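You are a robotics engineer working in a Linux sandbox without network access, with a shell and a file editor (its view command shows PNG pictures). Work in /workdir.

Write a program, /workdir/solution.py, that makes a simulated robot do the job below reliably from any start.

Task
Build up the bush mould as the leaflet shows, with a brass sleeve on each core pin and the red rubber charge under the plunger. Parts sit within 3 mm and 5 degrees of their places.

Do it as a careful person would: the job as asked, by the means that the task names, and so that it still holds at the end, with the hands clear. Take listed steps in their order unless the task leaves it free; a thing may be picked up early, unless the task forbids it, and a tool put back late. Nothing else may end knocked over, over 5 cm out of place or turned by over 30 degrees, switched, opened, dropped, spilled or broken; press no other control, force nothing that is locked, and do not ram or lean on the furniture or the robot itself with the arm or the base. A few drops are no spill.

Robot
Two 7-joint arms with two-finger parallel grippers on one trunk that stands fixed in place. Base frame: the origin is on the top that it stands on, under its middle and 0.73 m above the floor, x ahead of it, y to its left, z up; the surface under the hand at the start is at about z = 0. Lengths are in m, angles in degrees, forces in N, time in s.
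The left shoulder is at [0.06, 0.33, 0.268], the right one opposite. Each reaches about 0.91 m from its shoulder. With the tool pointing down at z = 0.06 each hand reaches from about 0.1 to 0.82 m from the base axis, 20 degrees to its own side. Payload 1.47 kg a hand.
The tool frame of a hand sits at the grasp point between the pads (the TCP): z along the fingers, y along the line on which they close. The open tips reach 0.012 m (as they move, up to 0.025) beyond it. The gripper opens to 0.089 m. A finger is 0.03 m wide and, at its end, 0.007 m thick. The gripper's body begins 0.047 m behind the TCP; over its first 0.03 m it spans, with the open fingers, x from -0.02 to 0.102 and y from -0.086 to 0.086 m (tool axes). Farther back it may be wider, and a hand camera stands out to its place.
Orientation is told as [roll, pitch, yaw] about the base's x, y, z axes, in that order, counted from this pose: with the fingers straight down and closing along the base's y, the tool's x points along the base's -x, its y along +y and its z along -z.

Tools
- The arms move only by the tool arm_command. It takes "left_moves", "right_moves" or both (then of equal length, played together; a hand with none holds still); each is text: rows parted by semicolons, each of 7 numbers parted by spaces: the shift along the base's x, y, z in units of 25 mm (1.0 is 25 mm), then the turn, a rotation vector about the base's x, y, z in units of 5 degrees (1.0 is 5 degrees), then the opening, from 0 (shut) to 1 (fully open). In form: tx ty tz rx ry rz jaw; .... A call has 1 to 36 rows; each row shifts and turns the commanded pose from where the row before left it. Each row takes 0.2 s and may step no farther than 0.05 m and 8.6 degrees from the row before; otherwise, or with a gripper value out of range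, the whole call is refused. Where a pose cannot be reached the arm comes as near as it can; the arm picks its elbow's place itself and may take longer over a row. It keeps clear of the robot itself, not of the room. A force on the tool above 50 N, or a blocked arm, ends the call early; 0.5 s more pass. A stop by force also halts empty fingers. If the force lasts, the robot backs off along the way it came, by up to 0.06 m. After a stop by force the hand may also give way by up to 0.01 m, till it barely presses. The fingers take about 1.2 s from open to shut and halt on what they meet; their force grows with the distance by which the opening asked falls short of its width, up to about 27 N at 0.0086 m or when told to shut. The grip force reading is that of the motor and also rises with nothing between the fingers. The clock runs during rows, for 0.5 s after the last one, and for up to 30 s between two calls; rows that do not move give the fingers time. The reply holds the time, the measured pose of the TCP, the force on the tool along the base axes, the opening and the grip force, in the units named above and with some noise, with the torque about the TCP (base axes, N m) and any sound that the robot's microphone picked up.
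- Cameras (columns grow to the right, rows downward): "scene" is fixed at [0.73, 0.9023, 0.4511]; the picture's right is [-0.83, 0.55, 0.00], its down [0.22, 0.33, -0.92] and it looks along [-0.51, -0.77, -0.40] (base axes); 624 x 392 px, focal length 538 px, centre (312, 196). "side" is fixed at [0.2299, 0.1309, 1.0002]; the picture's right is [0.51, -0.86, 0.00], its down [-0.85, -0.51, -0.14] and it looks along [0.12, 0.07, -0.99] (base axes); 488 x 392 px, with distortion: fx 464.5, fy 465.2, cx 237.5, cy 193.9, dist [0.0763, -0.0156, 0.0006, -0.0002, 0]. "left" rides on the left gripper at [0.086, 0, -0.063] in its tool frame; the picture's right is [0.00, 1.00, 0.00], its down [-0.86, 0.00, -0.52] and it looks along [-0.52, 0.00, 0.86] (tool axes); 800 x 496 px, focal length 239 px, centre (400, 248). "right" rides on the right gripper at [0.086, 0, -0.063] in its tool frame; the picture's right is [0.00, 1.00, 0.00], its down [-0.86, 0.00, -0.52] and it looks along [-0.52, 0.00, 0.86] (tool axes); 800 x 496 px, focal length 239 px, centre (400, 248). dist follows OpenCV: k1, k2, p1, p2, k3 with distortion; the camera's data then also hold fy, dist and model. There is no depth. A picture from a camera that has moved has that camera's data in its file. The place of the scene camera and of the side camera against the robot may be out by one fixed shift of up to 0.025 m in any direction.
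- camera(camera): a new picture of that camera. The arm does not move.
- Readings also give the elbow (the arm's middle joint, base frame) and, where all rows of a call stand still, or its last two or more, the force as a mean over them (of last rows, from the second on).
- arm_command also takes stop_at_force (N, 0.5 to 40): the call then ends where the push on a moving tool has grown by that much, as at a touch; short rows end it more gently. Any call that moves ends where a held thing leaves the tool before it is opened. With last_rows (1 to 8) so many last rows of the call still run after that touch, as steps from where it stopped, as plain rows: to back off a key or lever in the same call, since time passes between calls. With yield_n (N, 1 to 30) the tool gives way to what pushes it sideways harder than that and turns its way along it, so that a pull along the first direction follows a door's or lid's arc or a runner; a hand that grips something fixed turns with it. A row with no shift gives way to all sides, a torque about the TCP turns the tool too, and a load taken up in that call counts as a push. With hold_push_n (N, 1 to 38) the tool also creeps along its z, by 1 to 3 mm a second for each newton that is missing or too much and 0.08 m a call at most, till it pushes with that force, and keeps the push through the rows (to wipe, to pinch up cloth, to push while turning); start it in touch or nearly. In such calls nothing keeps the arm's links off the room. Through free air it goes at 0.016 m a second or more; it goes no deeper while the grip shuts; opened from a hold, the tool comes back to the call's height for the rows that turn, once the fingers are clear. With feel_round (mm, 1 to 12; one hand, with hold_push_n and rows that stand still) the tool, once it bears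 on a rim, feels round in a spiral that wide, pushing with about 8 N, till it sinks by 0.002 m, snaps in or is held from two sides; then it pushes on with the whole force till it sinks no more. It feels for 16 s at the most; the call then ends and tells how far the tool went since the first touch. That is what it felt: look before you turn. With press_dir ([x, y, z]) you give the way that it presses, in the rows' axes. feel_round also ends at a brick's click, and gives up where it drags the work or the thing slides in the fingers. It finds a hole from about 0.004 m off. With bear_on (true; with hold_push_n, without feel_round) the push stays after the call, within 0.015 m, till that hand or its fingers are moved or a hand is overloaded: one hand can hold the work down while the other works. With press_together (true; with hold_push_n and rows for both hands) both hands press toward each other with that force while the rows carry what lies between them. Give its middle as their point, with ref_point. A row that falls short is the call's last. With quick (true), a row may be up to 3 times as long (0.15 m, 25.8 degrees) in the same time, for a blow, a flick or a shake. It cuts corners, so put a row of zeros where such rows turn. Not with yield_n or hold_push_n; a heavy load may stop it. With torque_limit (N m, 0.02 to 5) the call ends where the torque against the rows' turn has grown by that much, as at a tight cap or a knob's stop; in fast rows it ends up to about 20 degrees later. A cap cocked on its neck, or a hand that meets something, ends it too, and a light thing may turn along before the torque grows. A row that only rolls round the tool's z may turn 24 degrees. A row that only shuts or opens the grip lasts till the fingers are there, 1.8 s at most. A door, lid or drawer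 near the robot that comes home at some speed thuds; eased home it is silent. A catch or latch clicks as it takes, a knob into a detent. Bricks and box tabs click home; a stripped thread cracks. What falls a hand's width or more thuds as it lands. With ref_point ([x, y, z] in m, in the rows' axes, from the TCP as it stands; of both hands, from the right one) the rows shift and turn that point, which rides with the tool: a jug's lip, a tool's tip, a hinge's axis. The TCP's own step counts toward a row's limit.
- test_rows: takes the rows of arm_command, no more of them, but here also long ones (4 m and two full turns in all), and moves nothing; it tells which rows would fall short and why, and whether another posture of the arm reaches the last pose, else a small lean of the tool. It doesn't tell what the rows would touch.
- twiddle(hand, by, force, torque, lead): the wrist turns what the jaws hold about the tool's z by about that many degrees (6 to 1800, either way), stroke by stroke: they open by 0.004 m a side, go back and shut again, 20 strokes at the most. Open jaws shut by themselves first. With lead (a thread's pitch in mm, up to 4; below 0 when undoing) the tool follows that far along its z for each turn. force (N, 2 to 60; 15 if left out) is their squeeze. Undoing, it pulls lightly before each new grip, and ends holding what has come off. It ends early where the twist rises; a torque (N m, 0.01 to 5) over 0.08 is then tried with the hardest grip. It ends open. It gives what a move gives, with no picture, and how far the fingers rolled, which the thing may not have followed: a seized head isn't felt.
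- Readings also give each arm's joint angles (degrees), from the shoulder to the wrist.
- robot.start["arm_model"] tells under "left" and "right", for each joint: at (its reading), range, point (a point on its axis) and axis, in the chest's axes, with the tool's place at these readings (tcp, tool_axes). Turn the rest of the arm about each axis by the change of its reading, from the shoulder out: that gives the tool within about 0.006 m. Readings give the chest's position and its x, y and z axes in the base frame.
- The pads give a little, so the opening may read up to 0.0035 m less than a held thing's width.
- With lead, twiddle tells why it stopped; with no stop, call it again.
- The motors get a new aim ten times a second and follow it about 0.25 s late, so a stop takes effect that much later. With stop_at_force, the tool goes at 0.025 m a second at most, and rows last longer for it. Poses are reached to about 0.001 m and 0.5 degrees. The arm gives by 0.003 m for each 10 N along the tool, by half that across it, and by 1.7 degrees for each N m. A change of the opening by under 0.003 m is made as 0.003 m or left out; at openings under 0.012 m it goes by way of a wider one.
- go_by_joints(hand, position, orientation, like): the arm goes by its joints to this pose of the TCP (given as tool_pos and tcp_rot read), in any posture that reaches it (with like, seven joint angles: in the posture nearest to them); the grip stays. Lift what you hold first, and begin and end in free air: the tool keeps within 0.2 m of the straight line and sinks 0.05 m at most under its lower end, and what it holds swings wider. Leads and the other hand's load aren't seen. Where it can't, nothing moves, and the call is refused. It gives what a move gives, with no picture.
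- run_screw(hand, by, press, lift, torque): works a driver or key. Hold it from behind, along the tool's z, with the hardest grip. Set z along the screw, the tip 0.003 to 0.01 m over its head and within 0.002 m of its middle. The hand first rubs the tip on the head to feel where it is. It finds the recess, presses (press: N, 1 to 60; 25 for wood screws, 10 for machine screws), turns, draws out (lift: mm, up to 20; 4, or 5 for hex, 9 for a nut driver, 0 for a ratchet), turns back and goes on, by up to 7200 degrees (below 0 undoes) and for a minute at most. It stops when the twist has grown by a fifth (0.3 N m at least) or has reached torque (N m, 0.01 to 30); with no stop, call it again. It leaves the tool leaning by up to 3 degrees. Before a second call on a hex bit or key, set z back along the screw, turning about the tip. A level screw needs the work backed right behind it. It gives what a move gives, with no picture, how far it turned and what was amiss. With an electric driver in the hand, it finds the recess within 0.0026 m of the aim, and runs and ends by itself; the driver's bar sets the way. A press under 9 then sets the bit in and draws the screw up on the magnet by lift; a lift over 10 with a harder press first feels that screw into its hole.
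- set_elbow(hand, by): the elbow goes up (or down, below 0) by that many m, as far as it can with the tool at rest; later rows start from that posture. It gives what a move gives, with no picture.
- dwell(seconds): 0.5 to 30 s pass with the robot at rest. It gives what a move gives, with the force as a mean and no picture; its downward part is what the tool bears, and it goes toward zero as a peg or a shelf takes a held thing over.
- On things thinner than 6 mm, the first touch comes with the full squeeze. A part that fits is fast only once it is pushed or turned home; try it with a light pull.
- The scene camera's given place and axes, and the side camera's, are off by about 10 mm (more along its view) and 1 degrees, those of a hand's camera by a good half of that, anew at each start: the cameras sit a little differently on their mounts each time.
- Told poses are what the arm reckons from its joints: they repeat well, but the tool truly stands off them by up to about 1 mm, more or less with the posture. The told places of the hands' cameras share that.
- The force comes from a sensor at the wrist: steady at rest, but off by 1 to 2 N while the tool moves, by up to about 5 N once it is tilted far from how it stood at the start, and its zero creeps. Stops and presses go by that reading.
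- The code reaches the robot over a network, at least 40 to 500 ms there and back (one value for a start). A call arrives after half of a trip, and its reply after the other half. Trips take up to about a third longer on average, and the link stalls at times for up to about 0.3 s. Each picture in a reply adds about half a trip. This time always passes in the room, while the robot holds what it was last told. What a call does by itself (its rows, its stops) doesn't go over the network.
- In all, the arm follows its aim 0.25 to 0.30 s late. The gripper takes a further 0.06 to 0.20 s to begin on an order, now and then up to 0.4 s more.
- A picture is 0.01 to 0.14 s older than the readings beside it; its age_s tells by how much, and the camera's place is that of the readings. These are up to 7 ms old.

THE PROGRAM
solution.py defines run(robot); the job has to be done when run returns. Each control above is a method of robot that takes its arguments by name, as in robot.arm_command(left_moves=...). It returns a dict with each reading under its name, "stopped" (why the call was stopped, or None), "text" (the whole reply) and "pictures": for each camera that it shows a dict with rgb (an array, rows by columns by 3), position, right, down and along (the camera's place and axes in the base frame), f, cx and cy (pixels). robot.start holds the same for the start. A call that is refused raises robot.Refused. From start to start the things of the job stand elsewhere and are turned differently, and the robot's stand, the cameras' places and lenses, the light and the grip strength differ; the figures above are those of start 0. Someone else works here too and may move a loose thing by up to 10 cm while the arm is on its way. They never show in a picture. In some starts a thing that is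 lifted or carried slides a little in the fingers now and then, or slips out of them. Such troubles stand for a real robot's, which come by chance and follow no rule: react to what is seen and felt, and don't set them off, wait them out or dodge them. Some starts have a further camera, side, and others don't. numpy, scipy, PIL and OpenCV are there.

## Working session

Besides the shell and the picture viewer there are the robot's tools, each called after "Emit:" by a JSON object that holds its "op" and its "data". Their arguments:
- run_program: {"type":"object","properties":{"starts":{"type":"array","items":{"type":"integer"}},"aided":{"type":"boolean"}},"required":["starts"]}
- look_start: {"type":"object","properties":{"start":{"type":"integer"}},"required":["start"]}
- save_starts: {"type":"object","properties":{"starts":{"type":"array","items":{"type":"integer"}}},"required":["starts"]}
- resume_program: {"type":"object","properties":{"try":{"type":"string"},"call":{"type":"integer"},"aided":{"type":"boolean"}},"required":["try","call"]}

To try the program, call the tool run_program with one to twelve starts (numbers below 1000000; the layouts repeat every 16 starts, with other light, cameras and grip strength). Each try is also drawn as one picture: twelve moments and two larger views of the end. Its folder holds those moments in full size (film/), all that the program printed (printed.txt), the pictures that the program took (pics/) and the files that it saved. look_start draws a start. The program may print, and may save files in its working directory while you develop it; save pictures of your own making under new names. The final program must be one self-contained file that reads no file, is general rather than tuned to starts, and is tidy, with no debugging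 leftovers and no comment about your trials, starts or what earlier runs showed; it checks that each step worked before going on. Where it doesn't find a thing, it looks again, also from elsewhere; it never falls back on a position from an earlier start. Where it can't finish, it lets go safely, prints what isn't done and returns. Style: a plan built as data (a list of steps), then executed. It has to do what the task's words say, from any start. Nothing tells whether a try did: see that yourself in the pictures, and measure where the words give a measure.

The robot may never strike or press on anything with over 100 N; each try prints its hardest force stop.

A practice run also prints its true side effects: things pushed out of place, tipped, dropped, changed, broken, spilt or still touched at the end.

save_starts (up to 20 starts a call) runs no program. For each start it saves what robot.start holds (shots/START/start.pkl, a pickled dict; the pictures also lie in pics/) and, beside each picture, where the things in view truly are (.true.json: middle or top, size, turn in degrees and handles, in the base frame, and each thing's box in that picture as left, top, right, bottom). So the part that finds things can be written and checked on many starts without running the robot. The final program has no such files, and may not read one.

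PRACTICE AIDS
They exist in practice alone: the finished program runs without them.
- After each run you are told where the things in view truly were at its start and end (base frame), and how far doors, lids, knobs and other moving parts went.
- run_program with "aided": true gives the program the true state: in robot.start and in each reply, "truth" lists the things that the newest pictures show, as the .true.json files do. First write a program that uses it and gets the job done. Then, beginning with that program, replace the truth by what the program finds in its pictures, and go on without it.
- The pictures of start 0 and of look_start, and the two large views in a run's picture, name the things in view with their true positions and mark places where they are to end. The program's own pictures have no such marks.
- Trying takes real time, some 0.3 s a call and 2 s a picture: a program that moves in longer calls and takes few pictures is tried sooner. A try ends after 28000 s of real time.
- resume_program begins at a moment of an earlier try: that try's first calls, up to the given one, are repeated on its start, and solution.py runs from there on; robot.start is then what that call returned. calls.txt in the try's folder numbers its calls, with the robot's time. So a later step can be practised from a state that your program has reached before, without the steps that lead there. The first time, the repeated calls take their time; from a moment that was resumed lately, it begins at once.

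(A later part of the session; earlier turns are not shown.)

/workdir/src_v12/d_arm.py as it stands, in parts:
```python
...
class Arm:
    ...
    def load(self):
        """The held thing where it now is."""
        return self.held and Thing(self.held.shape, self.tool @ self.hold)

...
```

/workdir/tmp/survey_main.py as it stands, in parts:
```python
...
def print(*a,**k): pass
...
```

Emit:
{"op": "run_program", "data": {"starts": [5000,5001,5002,5003,5004,5005,5006,5007]}}

```text
start 5000: the program ran to its end; ended at 734 s after 371 calls; force stops 0; side effects: none; picture: runs/054_start5000/film.png
truly, at the start (base frame, m): mould base middle [0.384, 0.418, 0.014], turned 68.0 degrees; core pin middle [0.266, 0.237, 0.026], turned 120.0 degrees; core pin middle [0.229, 0.216, 0.026], turned 120.0 degrees; core pin middle [0.193, 0.194, 0.026], turned 120.0 degrees; guide pin middle [0.277, 0.19, 0.036], turned 120.0 degrees; guide pin middle [0.228, 0.162, 0.036], turned 120.0 degrees; brass sleeve middle [0.334, 0.113, 0.013], turned -42.0 degrees; brass sleeve middle [0.447, 0.266, 0.013], turned 105.0 degrees; brass sleeve middle [0.444, 0.315, 0.013], turned -42.0 degrees; cavity plate middle [0.537, 0.398, 0.013], turned -132.0 degrees; transfer pot middle [0.671, 0.358, 0.012], turned 79.0 degrees; rubber charge middle [0.536, 0.17, 0.006], turned 39.0 degrees; mould plunger middle [0.377, 0.598, 0.014], turned 61.0 degrees; rubber puck middle [0.619, 0.583, 0.006], turned 135.0 degrees; rubber puck middle [0.661, 0.541, 0.006], turned 135.0 degrees; mould leaflet middle [0.674, 0.065, 0.133], turned -134.0 degrees
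truly, at the end (base frame, m): mould base middle [0.384, 0.418, 0.014], turned 68.0 degrees; core pin middle [0.372, 0.387, 0.032], turned 172.0 degrees; core pin middle [0.384, 0.418, 0.032], turned -157.0 degrees; core pin middle [0.397, 0.449, 0.032], turned -157.0 degrees; guide pin middle [0.358, 0.354, 0.042], turned 144.0 degrees; guide pin middle [0.41, 0.482, 0.042], turned -141.0 degrees; brass sleeve middle [0.397, 0.449, 0.041], turned 71.0 degrees; brass sleeve middle [0.384, 0.418, 0.041], turned 179.0 degrees; brass sleeve middle [0.372, 0.387, 0.041], turned 26.0 degrees; cavity plate middle [0.384, 0.418, 0.041], turned 68.0 degrees; transfer pot middle [0.384, 0.418, 0.066], turned 68.0 degrees; rubber charge middle [0.384, 0.418, 0.065], turned 68.0 degrees; mould plunger middle [0.384, 0.418, 0.084], turned 68.0 degrees
cavity plate: the part has slipped out of the fingers
The mould is built.

start 5001: the program ran to its end; ended at 748 s after 349 calls; force stops 0; side effects: none; picture: runs/054_start5001/film.png
truly, at the start (base frame, m): mould base middle [0.494, 0.26, 0.014], turned -141.0 degrees; core pin middle [0.361, 0.172, 0.026], turned 105.0 degrees; core pin middle [0.32, 0.161, 0.026], turned 105.0 degrees; core pin middle [0.28, 0.15, 0.026], turned 105.0 degrees; guide pin middle [0.359, 0.124, 0.036], turned 105.0 degrees; guide pin middle [0.305, 0.109, 0.036], turned 105.0 degrees; brass sleeve middle [0.436, 0.33, 0.013], turned -2.0 degrees; brass sleeve middle [0.33, 0.292, 0.013], turned 159.0 degrees; brass sleeve middle [0.176, 0.037, 0.013], turned -18.0 degrees; cavity plate middle [0.539, 0.514, 0.013], turned 129.0 degrees; transfer pot middle [0.587, 0.211, 0.012], turned 43.0 degrees; rubber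 charge middle [0.195, 0.305, 0.006], turned 55.0 degrees; mould plunger middle [0.392, 0.451, 0.014], turned 122.0 degrees; mould leaflet middle [0.595, -0.017, 0.133], turned -135.0 degrees; pin block middle [0.326, 0.139, 0.009], turned -165.0 degrees; rubber puck middle [0.619, 0.583, 0.006], turned 135.0 degrees
truly, at the end (base frame, m): mould base middle [0.493, 0.259, 0.014], turned -141.0 degrees; core pin middle [0.467, 0.238, 0.032], turned 162.0 degrees; core pin middle [0.494, 0.259, 0.032], turned 139.0 degrees; core pin middle [0.52, 0.281, 0.032], turned 157.0 degrees; guide pin middle [0.44, 0.216, 0.042], turned 98.0 degrees; guide pin middle [0.548, 0.302, 0.042], turned 160.0 degrees; brass sleeve middle [0.467, 0.238, 0.041], turned 36.0 degrees; brass sleeve middle [0.494, 0.26, 0.041], turned -148.0 degrees; brass sleeve middle [0.52, 0.281, 0.041], turned 96.0 degrees; cavity plate middle [0.494, 0.259, 0.041], turned -141.0 degrees; transfer pot middle [0.494, 0.258, 0.066], turned 39.0 degrees; rubber charge middle [0.495, 0.259, 0.065], turned 39.0 degrees; mould plunger middle [0.493, 0.258, 0.084], turned -141.0 degrees
The mould is built.

start 5002: the program ran to its end; ended at 993 s after 433 calls; force stops 0; side effects: none; picture: runs/054_start5002/film.png
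truly, at the start (base frame, m): mould base middle [0.329, 0.233, 0.014], turned -134.0 degrees; core pin middle [0.256, 0.057, 0.026], turned 112.0 degrees; core pin middle [0.216, 0.041, 0.026], turned 112.0 degrees; core pin middle [0.177, 0.026, 0.026], turned 112.0 degrees; guide pin middle [0.259, 0.009, 0.036], turned 112.0 degrees; guide pin middle [0.207, -0.012, 0.036], turned 112.0 degrees; brass sleeve middle [0.255, 0.272, 0.013], turned -47.0 degrees; brass sleeve middle [0.419, 0.325, 0.013], turned 16.0 degrees; brass sleeve middle [0.388, 0.127, 0.013], turned 32.0 degrees; cavity plate middle [0.252, 0.447, 0.013], turned 66.0 degrees; transfer pot middle [0.59, 0.28, 0.012], turned 67.0 degrees; rubber charge middle [0.446, 0.19, 0.006], turned 117.0 degrees; mould plunger middle [0.486, 0.41, 0.014], turned 30.0 degrees; mould leaflet middle [0.583, 0.001, 0.133], turned -139.0 degrees; rubber puck middle [0.548, 0.513, 0.006], turned 135.0 degrees; pin block middle [0.225, 0.02, 0.009], turned -158.0 degrees
truly, at the end (base frame, m): mould base middle [0.329, 0.233, 0.014], turned -134.0 degrees; core pin middle [0.305, 0.209, 0.032], turned 139.0 degrees; core pin middle [0.329, 0.233, 0.032], turned -164.0 degrees; core pin middle [0.352, 0.257, 0.032], turned -164.0 degrees; guide pin middle [0.28, 0.183, 0.042], turned 169.0 degrees; guide pin middle [0.377, 0.282, 0.042], turned 147.0 degrees; brass sleeve middle [0.305, 0.209, 0.041], turned 15.0 degrees; brass sleeve middle [0.352, 0.257, 0.041], turned -126.0 degrees; brass sleeve middle [0.329, 0.232, 0.041], turned 113.0 degrees; cavity plate middle [0.328, 0.232, 0.041], turned -134.0 degrees; transfer pot middle [0.328, 0.233, 0.066], turned 45.0 degrees; rubber charge middle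 [0.328, 0.233, 0.065], turned -135.0 degrees; mould plunger middle [0.328, 0.233, 0.084], turned 45.0 degrees
sleeve 3: the part has slipped out of the fingers
guide pin 1: the part has slipped out of the fingers
cavity plate: the part has slipped out of the fingers
The mould is built.

start 5003: the program ran to its end; ended at 653 s after 342 calls; force stops 0; side effects: none; picture: runs/054_start5003/film.png
truly, at the start (base frame, m): mould base middle [0.38, 0.252, 0.014], turned 29.0 degrees; core pin middle [0.311, 0.128, 0.026], turned 131.0 degrees; core pin middle [0.279, 0.101, 0.026], turned 131.0 degrees; core pin middle [0.248, 0.073, 0.026], turned 131.0 degrees; guide pin middle [0.331, 0.084, 0.036], turned 131.0 degrees; guide pin middle [0.288, 0.047, 0.036], turned 131.0 degrees; brass sleeve middle [0.489, 0.185, 0.013], turned -124.0 degrees; brass sleeve middle [0.095, 0.155, 0.013], turned -171.0 degrees; brass sleeve middle [0.422, 0.072, 0.013], turned -64.0 degrees; cavity plate middle [0.54, 0.393, 0.013], turned -127.0 degrees; transfer pot middle [0.615, 0.273, 0.012], turned -126.0 degrees; rubber charge middle [0.355, 0.377, 0.006], turned -163.0 degrees; mould plunger middle [0.433, 0.538, 0.014], turned -108.0 degrees; pin block middle [0.295, 0.083, 0.009], turned -139.0 degrees; mould leaflet middle [0.657, 0.055, 0.133], turned -133.0 degrees; rubber puck middle [0.583, 0.548, 0.006], turned 135.0 degrees
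truly, at the end (base frame, m): mould base middle [0.38, 0.252, 0.014], turned 29.0 degrees; core pin middle [0.35, 0.236, 0.032], turned 150.0 degrees; core pin middle [0.38, 0.253, 0.032], turned 177.0 degrees; core pin middle [0.41, 0.269, 0.032], turned 175.0 degrees; guide pin middle [0.32, 0.219, 0.042], turned 134.0 degrees; guide pin middle [0.44, 0.286, 0.042], turned 176.0 degrees; brass sleeve middle [0.351, 0.236, 0.041], turned -83.0 degrees; brass sleeve middle [0.41, 0.27, 0.041], turned -67.0 degrees; brass sleeve middle [0.38, 0.253, 0.041], turned -174.0 degrees; cavity plate middle [0.38, 0.252, 0.041], turned -151.0 degrees; transfer pot middle [0.38, 0.252, 0.066], turned -151.0 degrees; rubber charge middle [0.38, 0.252, 0.065], turned -151.0 degrees; mould plunger middle [0.38, 0.252, 0.084], turned -151.0 degrees
sleeve 2: the brass sleeve isn't where it was
The mould is built.

start 5004: the program ran to its end; ended at 875 s after 404 calls; force stops 0; side effects: none; picture: runs/054_start5004/film.png
truly, at the start (base frame, m): mould base middle [0.469, 0.18, 0.014], turned 143.0 degrees; core pin middle [0.3, 0.041, 0.026], turned 156.0 degrees; core pin middle [0.283, 0.003, 0.026], turned 156.0 degrees; core pin middle [0.265, -0.036, 0.026], turned 156.0 degrees; guide pin middle [0.336, 0.009, 0.036], turned 156.0 degrees; guide pin middle [0.313, -0.042, 0.036], turned 156.0 degrees; brass sleeve middle [0.135, 0.187, 0.013], turned -1.0 degrees; brass sleeve middle [0.366, 0.244, 0.013], turned 149.0 degrees; brass sleeve middle [0.341, 0.216, 0.013], turned 130.0 degrees; cavity plate middle [0.509, 0.379, 0.013], turned -109.0 degrees; transfer pot middle [0.613, 0.296, 0.012], turned -151.0 degrees; rubber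 charge middle [0.187, 0.306, 0.006], turned -33.0 degrees; mould plunger middle [0.257, 0.166, 0.014], turned -33.0 degrees; pin block middle [0.304, -0.007, 0.009], turned -114.0 degrees; mould leaflet middle [0.609, 0.001, 0.133], turned -136.0 degrees; rubber puck middle [0.548, 0.513, 0.006], turned 135.0 degrees
truly, at the end (base frame, m): mould base middle [0.469, 0.18, 0.014], turned 143.0 degrees; core pin middle [0.496, 0.16, 0.032], turned 177.0 degrees; core pin middle [0.441, 0.201, 0.032], turned -115.0 degrees; core pin middle [0.469, 0.18, 0.032], turned 156.0 degrees; guide pin middle [0.524, 0.139, 0.042], turned -171.0 degrees; guide pin middle [0.414, 0.222, 0.042], turned -170.0 degrees; brass sleeve middle [0.442, 0.201, 0.041], turned 32.0 degrees; brass sleeve middle [0.496, 0.16, 0.041], turned 76.0 degrees; brass sleeve middle [0.469, 0.18, 0.041], turned 109.0 degrees; cavity plate middle [0.469, 0.18, 0.041], turned 143.0 degrees; transfer pot middle [0.469, 0.181, 0.066], turned 143.0 degrees; rubber charge middle [0.47, 0.181, 0.065], turned -38.0 degrees; mould plunger middle [0.469, 0.181, 0.084], turned -37.0 degrees
core pin 2: the part has slipped out of the fingers
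rubber charge: the part has slipped out of the fingers
rubber charge: the rubber charge isn't where it was
The mould is built.

start 5005: the program ran to its end; ended at 745 s after 339 calls; force stops 0; side effects: none; picture: runs/054_start5005/film.png
truly, at the start (base frame, m): mould base middle [0.554, -0.016, 0.014], turned -31.0 degrees; core pin middle [0.398, 0.074, 0.026], turned 95.0 degrees; core pin middle [0.356, 0.07, 0.026], turned 95.0 degrees; core pin middle [0.315, 0.066, 0.026], turned 95.0 degrees; guide pin middle [0.389, 0.027, 0.036], turned 95.0 degrees; guide pin middle [0.333, 0.021, 0.036], turned 95.0 degrees; brass sleeve middle [0.356, -0.035, 0.013], turned -144.0 degrees; brass sleeve middle [0.56, 0.157, 0.013], turned 16.0 degrees; brass sleeve middle [0.444, 0.169, 0.013], turned -159.0 degrees; cavity plate middle [0.607, 0.25, 0.013], turned 19.0 degrees; transfer pot middle [0.771, -0.017, 0.012], turned -19.0 degrees; rubber charge middle [0.425, 0.225, 0.006], turned 29.0 degrees; mould plunger middle [0.808, 0.194, 0.014], turned -95.0 degrees; pin block middle [0.359, 0.047, 0.009], turned -175.0 degrees; mould leaflet middle [0.636, -0.238, 0.133], turned -179.0 degrees
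truly, at the end (base frame, m): mould base middle [0.554, -0.016, 0.014], turned -31.0 degrees; core pin middle [0.583, -0.034, 0.032], turned 134.0 degrees; core pin middle [0.554, -0.017, 0.032], turned 104.0 degrees; core pin middle [0.525, 0.001, 0.032], turned 103.0 degrees; guide pin middle [0.613, -0.053, 0.042], turned 100.0 degrees; guide pin middle [0.495, 0.019, 0.042], turned 117.0 degrees; brass sleeve middle [0.554, -0.017, 0.041], turned -115.0 degrees; brass sleeve middle [0.583, -0.035, 0.041], turned -8.0 degrees; brass sleeve middle [0.525, 0.001, 0.041], turned -160.0 degrees; cavity plate middle [0.554, -0.017, 0.041], turned -31.0 degrees; transfer pot middle [0.554, -0.018, 0.066], turned -32.0 degrees; rubber charge middle [0.554, -0.017, 0.065], turned -32.0 degrees; mould plunger middle [0.554, -0.018, 0.084], turned -32.0 degrees
The mould is built.

start 5006: the program ran to its end; ended at 728 s after 360 calls; force stops 0; side effects: none; picture: runs/054_start5006/film.png
truly, at the start (base frame, m): mould base middle [0.375, 0.206, 0.014], turned 28.0 degrees; core pin middle [0.263, 0.096, 0.026], turned 138.0 degrees; core pin middle [0.235, 0.065, 0.026], turned 138.0 degrees; core pin middle [0.207, 0.033, 0.026], turned 138.0 degrees; guide pin middle [0.288, 0.055, 0.036], turned 138.0 degrees; guide pin middle [0.251, 0.013, 0.036], turned 138.0 degrees; brass sleeve middle [0.371, -0.01, 0.013], turned 96.0 degrees; brass sleeve middle [0.255, 0.35, 0.013], turned -66.0 degrees; brass sleeve middle [0.196, 0.175, 0.013], turned 128.0 degrees; cavity plate middle [0.556, 0.31, 0.013], turned 134.0 degrees; transfer pot middle [0.445, 0.101, 0.012], turned -130.0 degrees; rubber charge middle [0.163, 0.255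, 0.006], turned 67.0 degrees; mould plunger middle [0.365, 0.46, 0.014], turned -18.0 degrees; mould leaflet middle [0.563, -0.012, 0.133], turned -133.0 degrees; pin block middle [0.253, 0.05, 0.009], turned -132.0 degrees; rubber puck middle [0.548, 0.513, 0.006], turned 135.0 degrees
truly, at the end (base frame, m): mould base middle [0.375, 0.206, 0.014], turned 28.0 degrees; core pin middle [0.345, 0.19, 0.032], turned 148.0 degrees; core pin middle [0.375, 0.206, 0.032], turned -167.0 degrees; core pin middle [0.405, 0.222, 0.032], turned -168.0 degrees; guide pin middle [0.314, 0.175, 0.042], turned 147.0 degrees; guide pin middle [0.436, 0.238, 0.042], turned -168.0 degrees; brass sleeve middle [0.406, 0.222, 0.041], turned -132.0 degrees; brass sleeve middle [0.375, 0.207, 0.041], turned -39.0 degrees; brass sleeve middle [0.345, 0.191, 0.041], turned -160.0 degrees; cavity plate middle [0.375, 0.206, 0.041], turned -153.0 degrees; transfer pot middle [0.376, 0.206, 0.066], turned -153.0 degrees; rubber charge middle [0.377, 0.206, 0.065], turned 27.0 degrees; mould plunger middle [0.376, 0.206, 0.084], turned 27.0 degrees
rubber charge: there is no room for the hand
The mould is built.

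start 5007: the program ran to its end; ended at 836 s after 356 calls; force stops 0; side effects: none; picture: runs/054_start5007/film.png
truly, at the start (base frame, m): mould base middle [0.541, 0.151, 0.014], turned 21.0 degrees; core pin middle [0.529, 0.013, 0.026], turned 91.0 degrees; core pin middle [0.487, 0.012, 0.026], turned 91.0 degrees; core pin middle [0.445, 0.011, 0.026], turned 91.0 degrees; guide pin middle [0.516, -0.033, 0.036], turned 91.0 degrees; guide pin middle [0.46, -0.035, 0.036], turned 91.0 degrees; brass sleeve middle [0.594, -0.06, 0.013], turned 82.0 degrees; brass sleeve middle [0.312, 0.016, 0.013], turned -114.0 degrees; brass sleeve middle [0.402, -0.113, 0.013], turned 113.0 degrees; cavity plate middle [0.721, -0.008, 0.013], turned 180.0 degrees; transfer pot middle [0.735, -0.102, 0.012], turned -1.0 degrees; rubber charge middle [0.347, 0.194, 0.006], turned 43.0 degrees; mould plunger middle [0.733, 0.075, 0.014], turned 157.0 degrees; pin block middle [0.487, -0.011, 0.009], turned -179.0 degrees; mould leaflet middle [0.645, -0.255, 0.133], turned 178.0 degrees
truly, at the end (base frame, m): mould base middle [0.541, 0.151, 0.014], turned 21.0 degrees; core pin middle [0.51, 0.139, 0.032], turned 144.0 degrees; core pin middle [0.542, 0.151, 0.032], turned 125.0 degrees; core pin middle [0.573, 0.163, 0.032], turned 127.0 degrees; guide pin middle [0.478, 0.126, 0.042], turned 81.0 degrees; guide pin middle [0.606, 0.176, 0.042], turned 126.0 degrees; brass sleeve middle [0.511, 0.139, 0.041], turned 133.0 degrees; brass sleeve middle [0.542, 0.151, 0.041], turned -47.0 degrees; brass sleeve middle [0.574, 0.163, 0.041], turned 166.0 degrees; cavity plate middle [0.542, 0.151, 0.041], turned -159.0 degrees; transfer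 pot middle [0.543, 0.151, 0.066], turned 22.0 degrees; rubber charge middle [0.543, 0.15, 0.065], turned 22.0 degrees; mould plunger middle [0.543, 0.152, 0.084], turned -158.0 degrees
The mould is built.
```

```bash
cd /workdir; ls runs/054_start5007 runs/054_start5007/film | head -40; ls runs/054_start5007/pics | tail -8
```

```text
runs/054_start5007:
calls.txt
film
film.png
pics
printed.txt
solution.py

runs/054_start5007/film:
00_0s.png
01_24s.png
02_97s.png
03_123s.png
04_154s.png
05_192s.png
06_267s.png
07_333s.png
08_414s.png
09_513s.png
10_723s.png
11_836s.png
397_left.json
397_left.png
399_left.json
399_left.png
401_left.json
401_left.png
403_left.json
403_left.png
```

View /workdir/runs/054_start5007/film.png

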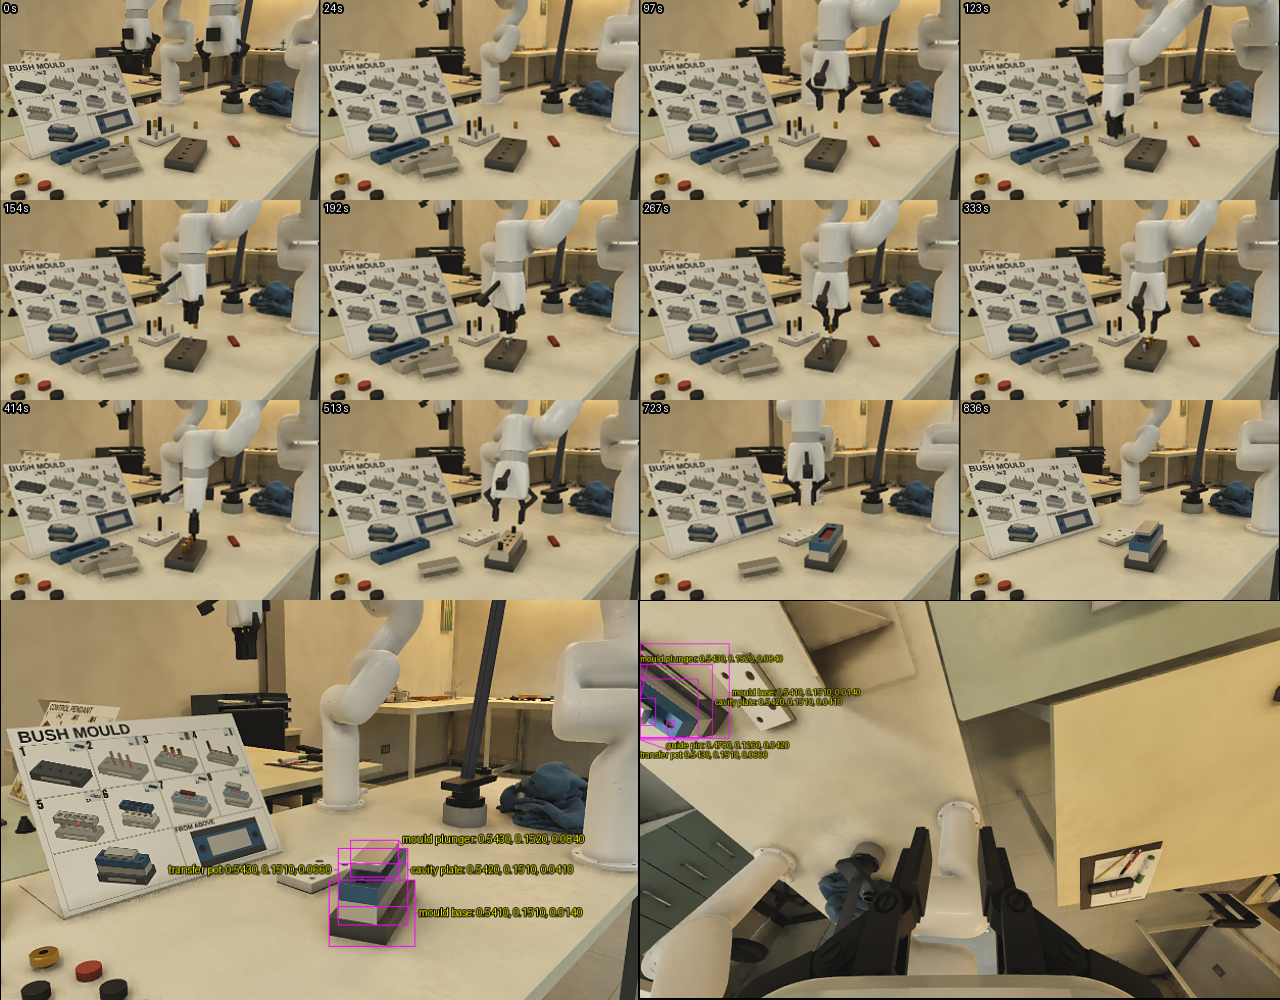

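Emit:
{"op": "run_program", "data": {"starts": [5008,5009,5010,5011,5012,5013,5014,5015]}}

```text
start 5008: the program ran to its end; ended at 667 s after 328 calls; force stops 0; side effects: none; picture: runs/055_start5008/film.png
truly, at the start (base frame, m): mould base middle [0.283, 0.317, 0.014], turned 66.0 degrees; core pin middle [0.287, 0.056, 0.026], turned 120.0 degrees; core pin middle [0.251, 0.035, 0.026], turned 120.0 degrees; core pin middle [0.214, 0.014, 0.026], turned 120.0 degrees; guide pin middle [0.298, 0.009, 0.036], turned 120.0 degrees; guide pin middle [0.249, -0.019, 0.036], turned 120.0 degrees; brass sleeve middle [0.433, 0.223, 0.013], turned 47.0 degrees; brass sleeve middle [0.104, 0.004, 0.013], turned -117.0 degrees; brass sleeve middle [0.299, 0.124, 0.013], turned -163.0 degrees; cavity plate middle [0.463, 0.334, 0.013], turned -135.0 degrees; transfer pot middle [0.587, 0.29, 0.012], turned -134.0 degrees; rubber charge middle [0.485, 0.152, 0.006], turned -135.0 degrees; mould plunger middle [0.399, 0.461, 0.014], turned -176.0 degrees; mould leaflet middle [0.564, -0.027, 0.133], turned -138.0 degrees; pin block middle [0.262, 0.015, 0.009], turned -150.0 degrees; rubber puck middle [0.548, 0.513, 0.006], turned 135.0 degrees
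truly, at the end (base frame, m): mould base middle [0.283, 0.317, 0.014], turned 66.0 degrees; guide pin middle [0.256, 0.254, 0.042], turned 156.0 degrees; guide pin middle [0.311, 0.381, 0.042], turned 171.0 degrees; brass sleeve middle [0.27, 0.286, 0.041], turned 102.0 degrees; brass sleeve middle [0.297, 0.349, 0.041], turned -45.0 degrees; brass sleeve middle [0.284, 0.317, 0.041], turned -76.0 degrees; cavity plate middle [0.284, 0.317, 0.041], turned -114.0 degrees; transfer pot middle [0.283, 0.318, 0.066], turned -113.0 degrees; rubber charge middle [0.284, 0.318, 0.065], turned -113.0 degrees; mould plunger middle [0.283, 0.318, 0.084], turned -113.0 degrees
The mould is built.

start 5009: the program ran to its end; ended at 938 s after 420 calls; force stops 0; side effects: none; picture: runs/055_start5009/film.png
truly, at the start (base frame, m): mould base middle [0.349, 0.196, 0.014], turned -141.0 degrees; core pin middle [0.199, 0.117, 0.026], turned 102.0 degrees; core pin middle [0.158, 0.108, 0.026], turned 102.0 degrees; core pin middle [0.117, 0.099, 0.026], turned 102.0 degrees; guide pin middle [0.195, 0.069, 0.036], turned 102.0 degrees; guide pin middle [0.14, 0.057, 0.036], turned 102.0 degrees; brass sleeve middle [0.287, 0.45, 0.013], turned -164.0 degrees; brass sleeve middle [0.48, 0.167, 0.013], turned -115.0 degrees; brass sleeve middle [0.203, 0.218, 0.013], turned 176.0 degrees; cavity plate middle [0.485, 0.332, 0.013], turned -117.0 degrees; transfer pot middle [0.587, 0.292, 0.012], turned -138.0 degrees; rubber charge middle [0.201, 0.342, 0.006], turned -99.0 degrees; mould plunger middle [0.444, 0.476, 0.014], turned 104.0 degrees; mould leaflet middle [0.547, 0.002, 0.133], turned -144.0 degrees; rubber puck middle [0.548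, 0.513, 0.006], turned 135.0 degrees; rubber puck middle [0.59, 0.47, 0.006], turned 135.0 degrees
truly, at the end (base frame, m): mould base middle [0.349, 0.196, 0.014], turned -141.0 degrees; core pin middle [0.375, 0.217, 0.032], turned -86.0 degrees; core pin middle [0.349, 0.196, 0.032], turned -137.0 degrees; guide pin middle [0.295, 0.152, 0.042], turned 133.0 degrees; guide pin middle [0.403, 0.239, 0.042], turned 159.0 degrees; brass sleeve middle [0.376, 0.217, 0.041], turned -165.0 degrees; brass sleeve middle [0.323, 0.174, 0.041], turned -62.0 degrees; brass sleeve middle [0.349, 0.196, 0.041], turned -101.0 degrees; cavity plate middle [0.349, 0.196, 0.041], turned -141.0 degrees; transfer pot middle [0.35, 0.196, 0.066], turned -141.0 degrees; rubber charge middle [0.35, 0.196, 0.065], turned -141.0 degrees; mould plunger middle [0.35, 0.196, 0.084], turned 39.0 degrees
core pin 2: the part has slipped out of the fingers
The mould is built.

start 5010: the program ran to its end; ended at 828 s after 410 calls; force stops 0; side effects: none; picture: runs/055_start5010/film.png
truly, at the start (base frame, m): mould base middle [0.264, 0.358, 0.014], turned -41.0 degrees; core pin middle [0.377, 0.167, 0.026], turned 123.0 degrees; core pin middle [0.342, 0.144, 0.026], turned 123.0 degrees; core pin middle [0.306, 0.121, 0.026], turned 123.0 degrees; guide pin middle [0.39, 0.121, 0.036], turned 123.0 degrees; guide pin middle [0.344, 0.091, 0.036], turned 123.0 degrees; brass sleeve middle [0.429, 0.068, 0.013], turned -139.0 degrees; brass sleeve middle [0.313, 0.242, 0.013], turned 69.0 degrees; brass sleeve middle [0.264, 0.034, 0.013], turned -171.0 degrees; cavity plate middle [0.525, 0.447, 0.013], turned -100.0 degrees; transfer pot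 middle [0.58, 0.275, 0.012], turned 74.0 degrees; rubber charge middle [0.71, 0.38, 0.006], turned 4.0 degrees; mould plunger middle [0.387, 0.528, 0.014], turned -16.0 degrees; mould leaflet middle [0.631, 0.035, 0.133], turned -137.0 degrees; pin block middle [0.354, 0.125, 0.009], turned -147.0 degrees; rubber puck middle [0.619, 0.583, 0.006], turned 135.0 degrees
truly, at the end (base frame, m): mould base middle [0.264, 0.358, 0.014], turned -41.0 degrees; core pin middle [0.264, 0.358, 0.032], turned 152.0 degrees; core pin middle [0.239, 0.38, 0.032], turned 148.0 degrees; guide pin middle [0.316, 0.312, 0.042], turned 136.0 degrees; guide pin middle [0.212, 0.403, 0.042], turned -161.0 degrees; brass sleeve middle [0.265, 0.357, 0.041], turned -151.0 degrees; brass sleeve middle [0.29, 0.335, 0.041], turned -153.0 degrees; cavity plate middle [0.264, 0.358, 0.041], turned 139.0 degrees; transfer pot middle [0.264, 0.358, 0.066], turned -42.0 degrees; rubber charge middle [0.265, 0.357, 0.065], turned -42.0 degrees; mould plunger middle [0.264, 0.358, 0.084], turned -42.0 degrees
sleeve 1: the part has slipped out of the fingers
sleeve 3: the part has slipped out of the fingers
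The mould is built.

start 5011: the program ran to its end; ended at 680 s after 346 calls; force stops 0; side effects: none; picture: runs/055_start5011/film.png
truly, at the start (base frame, m): mould base middle [0.482, 0.206, 0.014], turned -140.0 degrees; core pin middle [0.417, 0.063, 0.026], turned 86.0 degrees; core pin middle [0.375, 0.066, 0.026], turned 86.0 degrees; core pin middle [0.333, 0.069, 0.026], turned 86.0 degrees; guide pin middle [0.4, 0.018, 0.036], turned 86.0 degrees; guide pin middle [0.344, 0.022, 0.036], turned 86.0 degrees; brass sleeve middle [0.355, 0.134, 0.013], turned -12.0 degrees; brass sleeve middle [0.226, 0.074, 0.013], turned -95.0 degrees; brass sleeve middle [0.292, 0.154, 0.013], turned -74.0 degrees; cavity plate middle [0.67, 0.201, 0.013], turned -93.0 degrees; transfer pot middle [0.618, -0.097, 0.012], turned -5.0 degrees; rubber charge middle [0.475, -0.062, 0.006], turned 140.0 degrees; mould plunger middle [0.546, 0.041, 0.014], turned -1.0 degrees; pin block middle [0.374, 0.043, 0.009], turned 176.0 degrees; mould leaflet middle [0.59, -0.279, 0.133], turned -179.0 degrees
truly, at the end (base frame, m): mould base middle [0.482, 0.206, 0.014], turned -140.0 degrees; core pin middle [0.456, 0.185, 0.032], turned 145.0 degrees; core pin middle [0.482, 0.206, 0.032], turned 132.0 degrees; core pin middle [0.509, 0.228, 0.032], turned 144.0 degrees; guide pin middle [0.429, 0.162, 0.042], turned 99.0 degrees; guide pin middle [0.536, 0.25, 0.042], turned 144.0 degrees; brass sleeve middle [0.456, 0.185, 0.041], turned 85.0 degrees; brass sleeve middle [0.509, 0.228, 0.041], turned 6.0 degrees; brass sleeve middle [0.483, 0.206, 0.041], turned -5.0 degrees; cavity plate middle [0.483, 0.206, 0.041], turned 40.0 degrees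; transfer pot middle [0.483, 0.206, 0.066], turned 40.0 degrees; rubber charge middle [0.483, 0.205, 0.065], turned -140.0 degrees; mould plunger middle [0.482, 0.206, 0.084], turned 40.0 degrees; mould leaflet middle [0.59, -0.279, 0.133], turned -179.0 degrees
sleeve 1: the brass sleeve isn't where it was
The mould is built.

start 5012: the program ran to its end; ended at 730 s after 340 calls; force stops 0; side effects: none; picture: runs/055_start5012/film.png
truly, at the start (base frame, m): mould base middle [0.255, 0.27, 0.014], turned 2.0 degrees; core pin middle [0.392, 0.206, 0.026], turned 125.0 degrees; core pin middle [0.358, 0.182, 0.026], turned 125.0 degrees; core pin middle [0.324, 0.158, 0.026], turned 125.0 degrees; guide pin middle [0.407, 0.16, 0.036], turned 125.0 degrees; guide pin middle [0.361, 0.128, 0.036], turned 125.0 degrees; brass sleeve middle [0.382, 0.458, 0.013], turned -141.0 degrees; brass sleeve middle [0.529, 0.311, 0.013], turned -57.0 degrees; brass sleeve middle [0.334, 0.408, 0.013], turned 176.0 degrees; cavity plate middle [0.47, 0.367, 0.013], turned -144.0 degrees; transfer pot middle [0.608, 0.3, 0.012], turned 47.0 degrees; rubber charge middle [0.529, 0.175, 0.006], turned -171.0 degrees; mould plunger middle [0.487, 0.578, 0.014], turned 170.0 degrees; mould leaflet middle [0.658, 0.063, 0.133], turned -140.0 degrees; pin block middle [0.371, 0.163, 0.009], turned -145.0 degrees; rubber puck middle [0.619, 0.583, 0.006], turned 135.0 degrees
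truly, at the end (base frame, m): mould base middle [0.255, 0.27, 0.014], turned 2.0 degrees; core pin middle [0.288, 0.271, 0.032], turned 137.0 degrees; core pin middle [0.255, 0.27, 0.032], turned 151.0 degrees; core pin middle [0.221, 0.269, 0.032], turned 137.0 degrees; guide pin middle [0.324, 0.273, 0.042], turned 135.0 degrees; guide pin middle [0.186, 0.267, 0.042], turned 138.0 degrees; brass sleeve middle [0.255, 0.27, 0.041], turned -154.0 degrees; brass sleeve middle [0.289, 0.271, 0.041], turned -39.0 degrees; brass sleeve middle [0.221, 0.269, 0.041], turned 160.0 degrees; cavity plate middle [0.255, 0.27, 0.041], turned -178.0 degrees; transfer pot middle [0.255, 0.27, 0.066], turned 3.0 degrees; rubber charge middle [0.255, 0.269, 0.065], turned -178.0 degrees; mould plunger middle [0.255, 0.27, 0.084], turned -177.0 degrees
The mould is built.

start 5013: the program ran to its end; ended at 752 s after 369 calls; force stops 0; side effects: none; picture: runs/055_start5013/film.png
truly, at the start (base frame, m): mould base middle [0.59, 0.115, 0.014], turned 9.0 degrees; core pin middle [0.286, 0.027, 0.026], turned 115.0 degrees; core pin middle [0.248, 0.009, 0.026], turned 115.0 degrees; core pin middle [0.209, -0.009, 0.026], turned 115.0 degrees; guide pin middle [0.292, -0.021, 0.036], turned 115.0 degrees; guide pin middle [0.241, -0.044, 0.036], turned 115.0 degrees; brass sleeve middle [0.214, 0.187, 0.013], turned 106.0 degrees; brass sleeve middle [0.334, -0.139, 0.013], turned -67.0 degrees; brass sleeve middle [0.528, 0.209, 0.013], turned 169.0 degrees; cavity plate middle [0.444, -0.027, 0.013], turned 18.0 degrees; transfer pot middle [0.733, -0.064, 0.012], turned -85.0 degrees; rubber charge middle [0.401, 0.095, 0.006], turned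 -58.0 degrees; mould plunger middle [0.611, -0.012, 0.014], turned 44.0 degrees; mould leaflet middle [0.574, -0.274, 0.133], turned 177.0 degrees; pin block middle [0.257, -0.012, 0.009], turned -155.0 degrees
truly, at the end (base frame, m): mould base middle [0.591, 0.115, 0.014], turned 9.0 degrees; core pin middle [0.557, 0.109, 0.032], turned 145.0 degrees; core pin middle [0.591, 0.115, 0.032], turned 159.0 degrees; core pin middle [0.624, 0.121, 0.032], turned 158.0 degrees; guide pin middle [0.523, 0.104, 0.042], turned 164.0 degrees; guide pin middle [0.659, 0.127, 0.042], turned 159.0 degrees; brass sleeve middle [0.624, 0.12, 0.041], turned 169.0 degrees; brass sleeve middle [0.591, 0.116, 0.041], turned -44.0 degrees; brass sleeve middle [0.557, 0.109, 0.041], turned -166.0 degrees; cavity plate middle [0.591, 0.115, 0.041], turned -170.0 degrees; transfer pot middle [0.591, 0.115, 0.066], turned -170.0 degrees; rubber charge middle [0.591, 0.115, 0.065], turned -171.0 degrees; mould plunger middle [0.591, 0.115, 0.084], turned 10.0 degrees; mould leaflet middle [0.574, -0.274, 0.133], turned 177.0 degrees
cavity plate: the part has slipped out of the fingers
The mould is built.

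start 5014: the program ran to its end; ended at 1025 s after 437 calls; force stops 0; side effects: none; picture: runs/055_start5014/film.png
truly, at the start (base frame, m): mould base middle [0.579, 0.043, 0.014], turned 89.0 degrees; core pin middle [0.405, 0.08, 0.026], turned 103.0 degrees; core pin middle [0.364, 0.071, 0.026], turned 103.0 degrees; core pin middle [0.323, 0.062, 0.026], turned 103.0 degrees; guide pin middle [0.402, 0.032, 0.036], turned 103.0 degrees; guide pin middle [0.347, 0.02, 0.036], turned 103.0 degrees; brass sleeve middle [0.589, -0.089, 0.013], turned 141.0 degrees; brass sleeve middle [0.479, -0.053, 0.013], turned -138.0 degrees; brass sleeve middle [0.334, 0.138, 0.013], turned -31.0 degrees; cavity plate middle [0.736, 0.078, 0.013], turned 175.0 degrees; transfer pot middle [0.748, -0.027, 0.012], turned 168.0 degrees; rubber charge middle [0.712, 0.273, 0.006], turned -107.0 degrees; mould plunger middle [0.57, 0.251, 0.014], turned 26.0 degrees; mould leaflet middle [0.673, -0.22, 0.133], turned -178.0 degrees; pin block middle [0.369, 0.048, 0.009], turned -167.0 degrees
truly, at the end (base frame, m): mould base middle [0.579, 0.043, 0.014], turned 89.0 degrees; core pin middle [0.579, 0.077, 0.032], turned -109.0 degrees; core pin middle [0.578, 0.008, 0.032], turned 105.0 degrees; core pin middle [0.579, 0.043, 0.032], turned 93.0 degrees; guide pin middle [0.578, -0.027, 0.042], turned 74.0 degrees; guide pin middle [0.58, 0.111, 0.042], turned 104.0 degrees; brass sleeve middle [0.578, 0.008, 0.041], turned -174.0 degrees; brass sleeve middle [0.579, 0.043, 0.041], turned -77.0 degrees; brass sleeve middle [0.579, 0.077, 0.041], turned -2.0 degrees; cavity plate middle [0.579, 0.042, 0.041], turned 89.0 degrees; transfer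 pot middle [0.579, 0.042, 0.066], turned 89.0 degrees; rubber charge middle [0.58, 0.042, 0.065], turned 88.0 degrees; mould plunger middle [0.579, 0.042, 0.084], turned -91.0 degrees
core pin 1: the part has slipped out of the fingers
transfer pot: the part has slipped out of the fingers
The mould is built.

start 5015: the program ran to its end; ended at 677 s after 361 calls; force stops 0; side effects: none; picture: runs/055_start5015/film.png
truly, at the start (base frame, m): mould base middle [0.509, -0.027, 0.014], turned 99.0 degrees; core pin middle [0.407, -0.043, 0.026], turned 93.0 degrees; core pin middle [0.365, -0.046, 0.026], turned 93.0 degrees; core pin middle [0.323, -0.048, 0.026], turned 93.0 degrees; guide pin middle [0.396, -0.09, 0.036], turned 93.0 degrees; guide pin middle [0.34, -0.093, 0.036], turned 93.0 degrees; brass sleeve middle [0.633, -0.1, 0.013], turned 68.0 degrees; brass sleeve middle [0.328, 0.083, 0.013], turned -50.0 degrees; brass sleeve middle [0.429, 0.116, 0.013], turned 17.0 degrees; cavity plate middle [0.73, 0.029, 0.013], turned -174.0 degrees; transfer pot middle [0.771, -0.065, 0.012], turned 179.0 degrees; rubber charge middle [0.582, 0.237, 0.006], turned -157.0 degrees; mould plunger middle [0.665, 0.13, 0.014], turned 30.0 degrees; pin block middle [0.366, -0.069, 0.009], turned -177.0 degrees; mould leaflet middle [0.64, -0.27, 0.133], turned 178.0 degrees
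truly, at the end (base frame, m): mould base middle [0.509, -0.027, 0.014], turned 99.0 degrees; core pin middle [0.514, -0.061, 0.032], turned 132.0 degrees; core pin middle [0.509, -0.027, 0.032], turned 85.0 degrees; core pin middle [0.503, 0.006, 0.032], turned 100.0 degrees; guide pin middle [0.519, -0.095, 0.042], turned 84.0 degrees; guide pin middle [0.498, 0.041, 0.042], turned 141.0 degrees; brass sleeve middle [0.514, -0.061, 0.041], turned 17.0 degrees; brass sleeve middle [0.503, 0.006, 0.041], turned -87.0 degrees; brass sleeve middle [0.508, -0.027, 0.041], turned -34.0 degrees; cavity plate middle [0.509, -0.027, 0.041], turned 99.0 degrees; transfer pot middle [0.509, -0.027, 0.066], turned -82.0 degrees; rubber charge middle [0.509, -0.027, 0.065], turned 99.0 degrees; mould plunger middle [0.509, -0.027, 0.084], turned -81.0 degrees
The mould is built.
```

```bash
cd /workdir; for s in 5008 5009 5010; do echo $s; ls runs/055_start$s/film | tr '\n' ' '; echo; ls runs/055_start$s/pics | grep png | wc -l; done; head -5 runs/055_start5010/calls.txt | cut -c1-200; cat runs/055_start5010/pics/$(ls runs/055_start5010/pics | grep json | tail -1)
```

```text
5008
00_0s.png 01_24s.png 02_85s.png 03_113s.png 04_148s.png 05_186s.png 06_219s.png 07_278s.png 08_349s.png 09_435s.png 10_549s.png 11_667s.png 
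127
5009
00_0s.png 01_24s.png 02_88s.png 03_137s.png 04_175s.png 05_232s.png 06_293s.png 07_373s.png 08_462s.png 09_646s.png 10_800s.png 11_938s.png 
157
5010
00_0s.png 01_27s.png 02_91s.png 03_118s.png 04_152s.png 05_191s.png 06_255s.png 07_327s.png 08_418s.png 09_517s.png 10_676s.png 11_828s.png 
148
1 2.5 s arm_command
2 4.7 s arm_command
3 8.3 s go_by_joints
4 12.0 s go_by_joints
5 13.3 s arm_command
{"position": [0.2507, 0.4228, 0.2974], "right": [0.9568, 0.1329, -0.2586], "down": [0.2499, -0.8305, 0.4978], "along": [-0.1485, -0.5409, -0.8279], "f": 238.8, "cx": 400.0, "cy": 248.0, "age_s": 0.038}
```

View /workdir/runs/055_start5010/film.png

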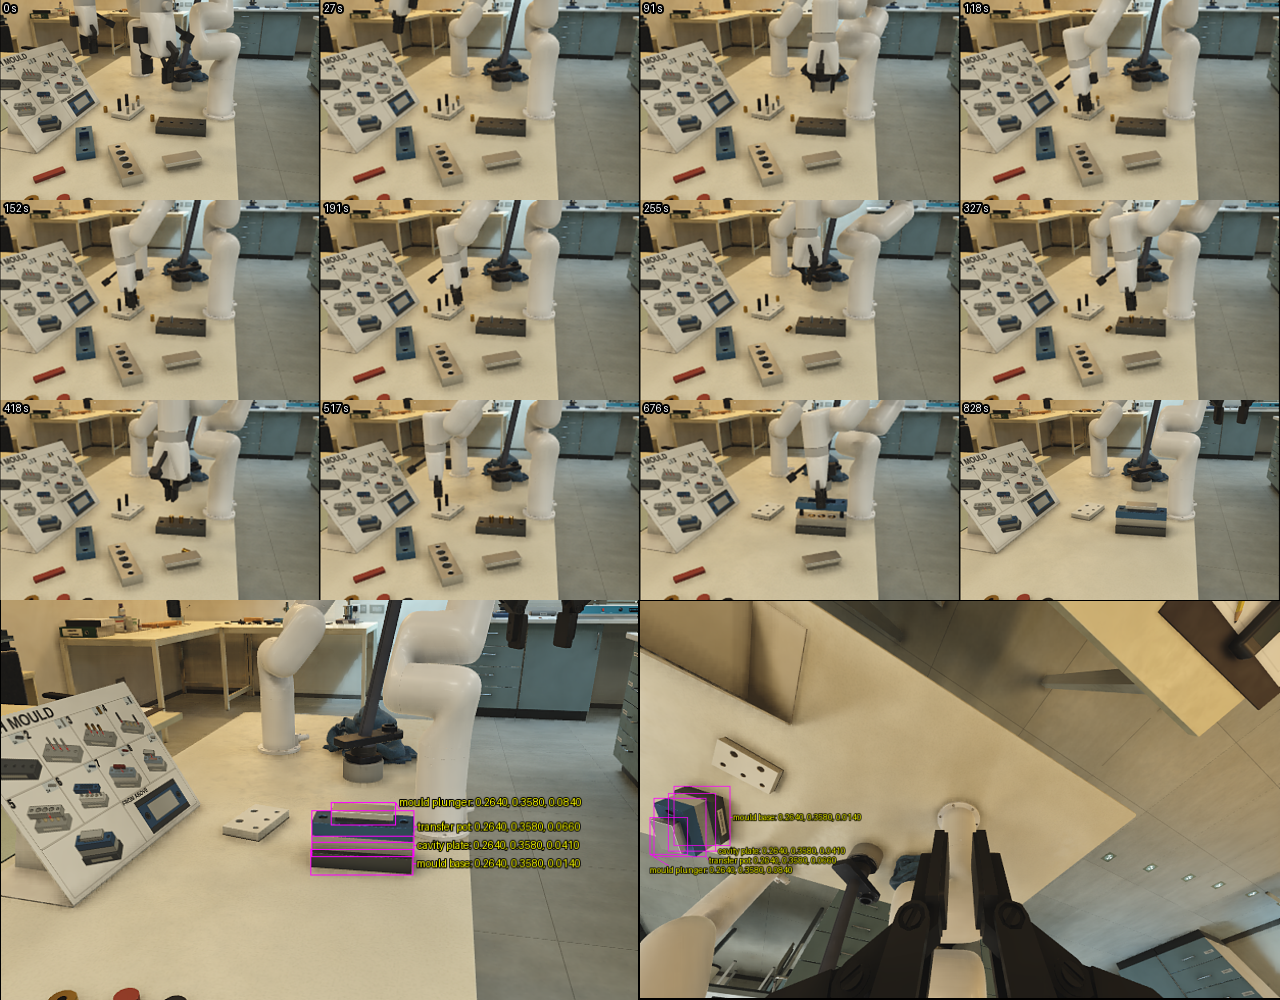

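```bash
cd /workdir; cat > tmp/open_mould.py <<'E'
import glob, json, numpy as np, cv2, sys
bases = {'055_start5008': (0.283, 0.317), '055_start5009': (0.349, 0.196), '055_start5010': (0.264, 0.358)}
rows = []
for run, (x, y) in bases.items():
    tiles = []
    for f in sorted(glob.glob(f'runs/{run}/pics/*_left.json') + glob.glob(f'runs/{run}/pics/*_right.json')):
        c = json.load(open(f)); d = np.array([x, y, 0.045]) - c['position']
        z = d @ c['along']
        if z < 0.05: continue
        u, v = c['cx'] + c['f'] * (d @ c['right']) / z, c['cy'] + c['f'] * (d @ c['down']) / z
        if not (80 < u < 720 and 60 < v < 436) or np.linalg.norm(d) > 0.36 or c['position'][2] < 0.2: continue
        r = int(c['f'] * 0.1 / z)
        im = cv2.imread(f[:-5] + '.png')
        t = cv2.resize(cv2.getRectSubPix(im, (2 * r, 2 * r), (u, v)), (200, 200), interpolation=cv2.INTER_CUBIC)
        cv2.putText(t, run[-4:] + ' ' + f.split('/')[-1][:3], (3, 14), 0, 0.5, (0, 255, 255), 1)
        tiles.append(t)
    print(run, len(tiles))
    tiles = tiles[-26:-10]
    rows += [np.hstack(tiles[:8]), np.hstack(tiles[8:])]
cv2.imwrite('tmp/open_mould.png', np.vstack(rows))
E
python tmp/open_mould.py
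```

```text
055_start5008 27
055_start5009 42
055_start5010 37
```

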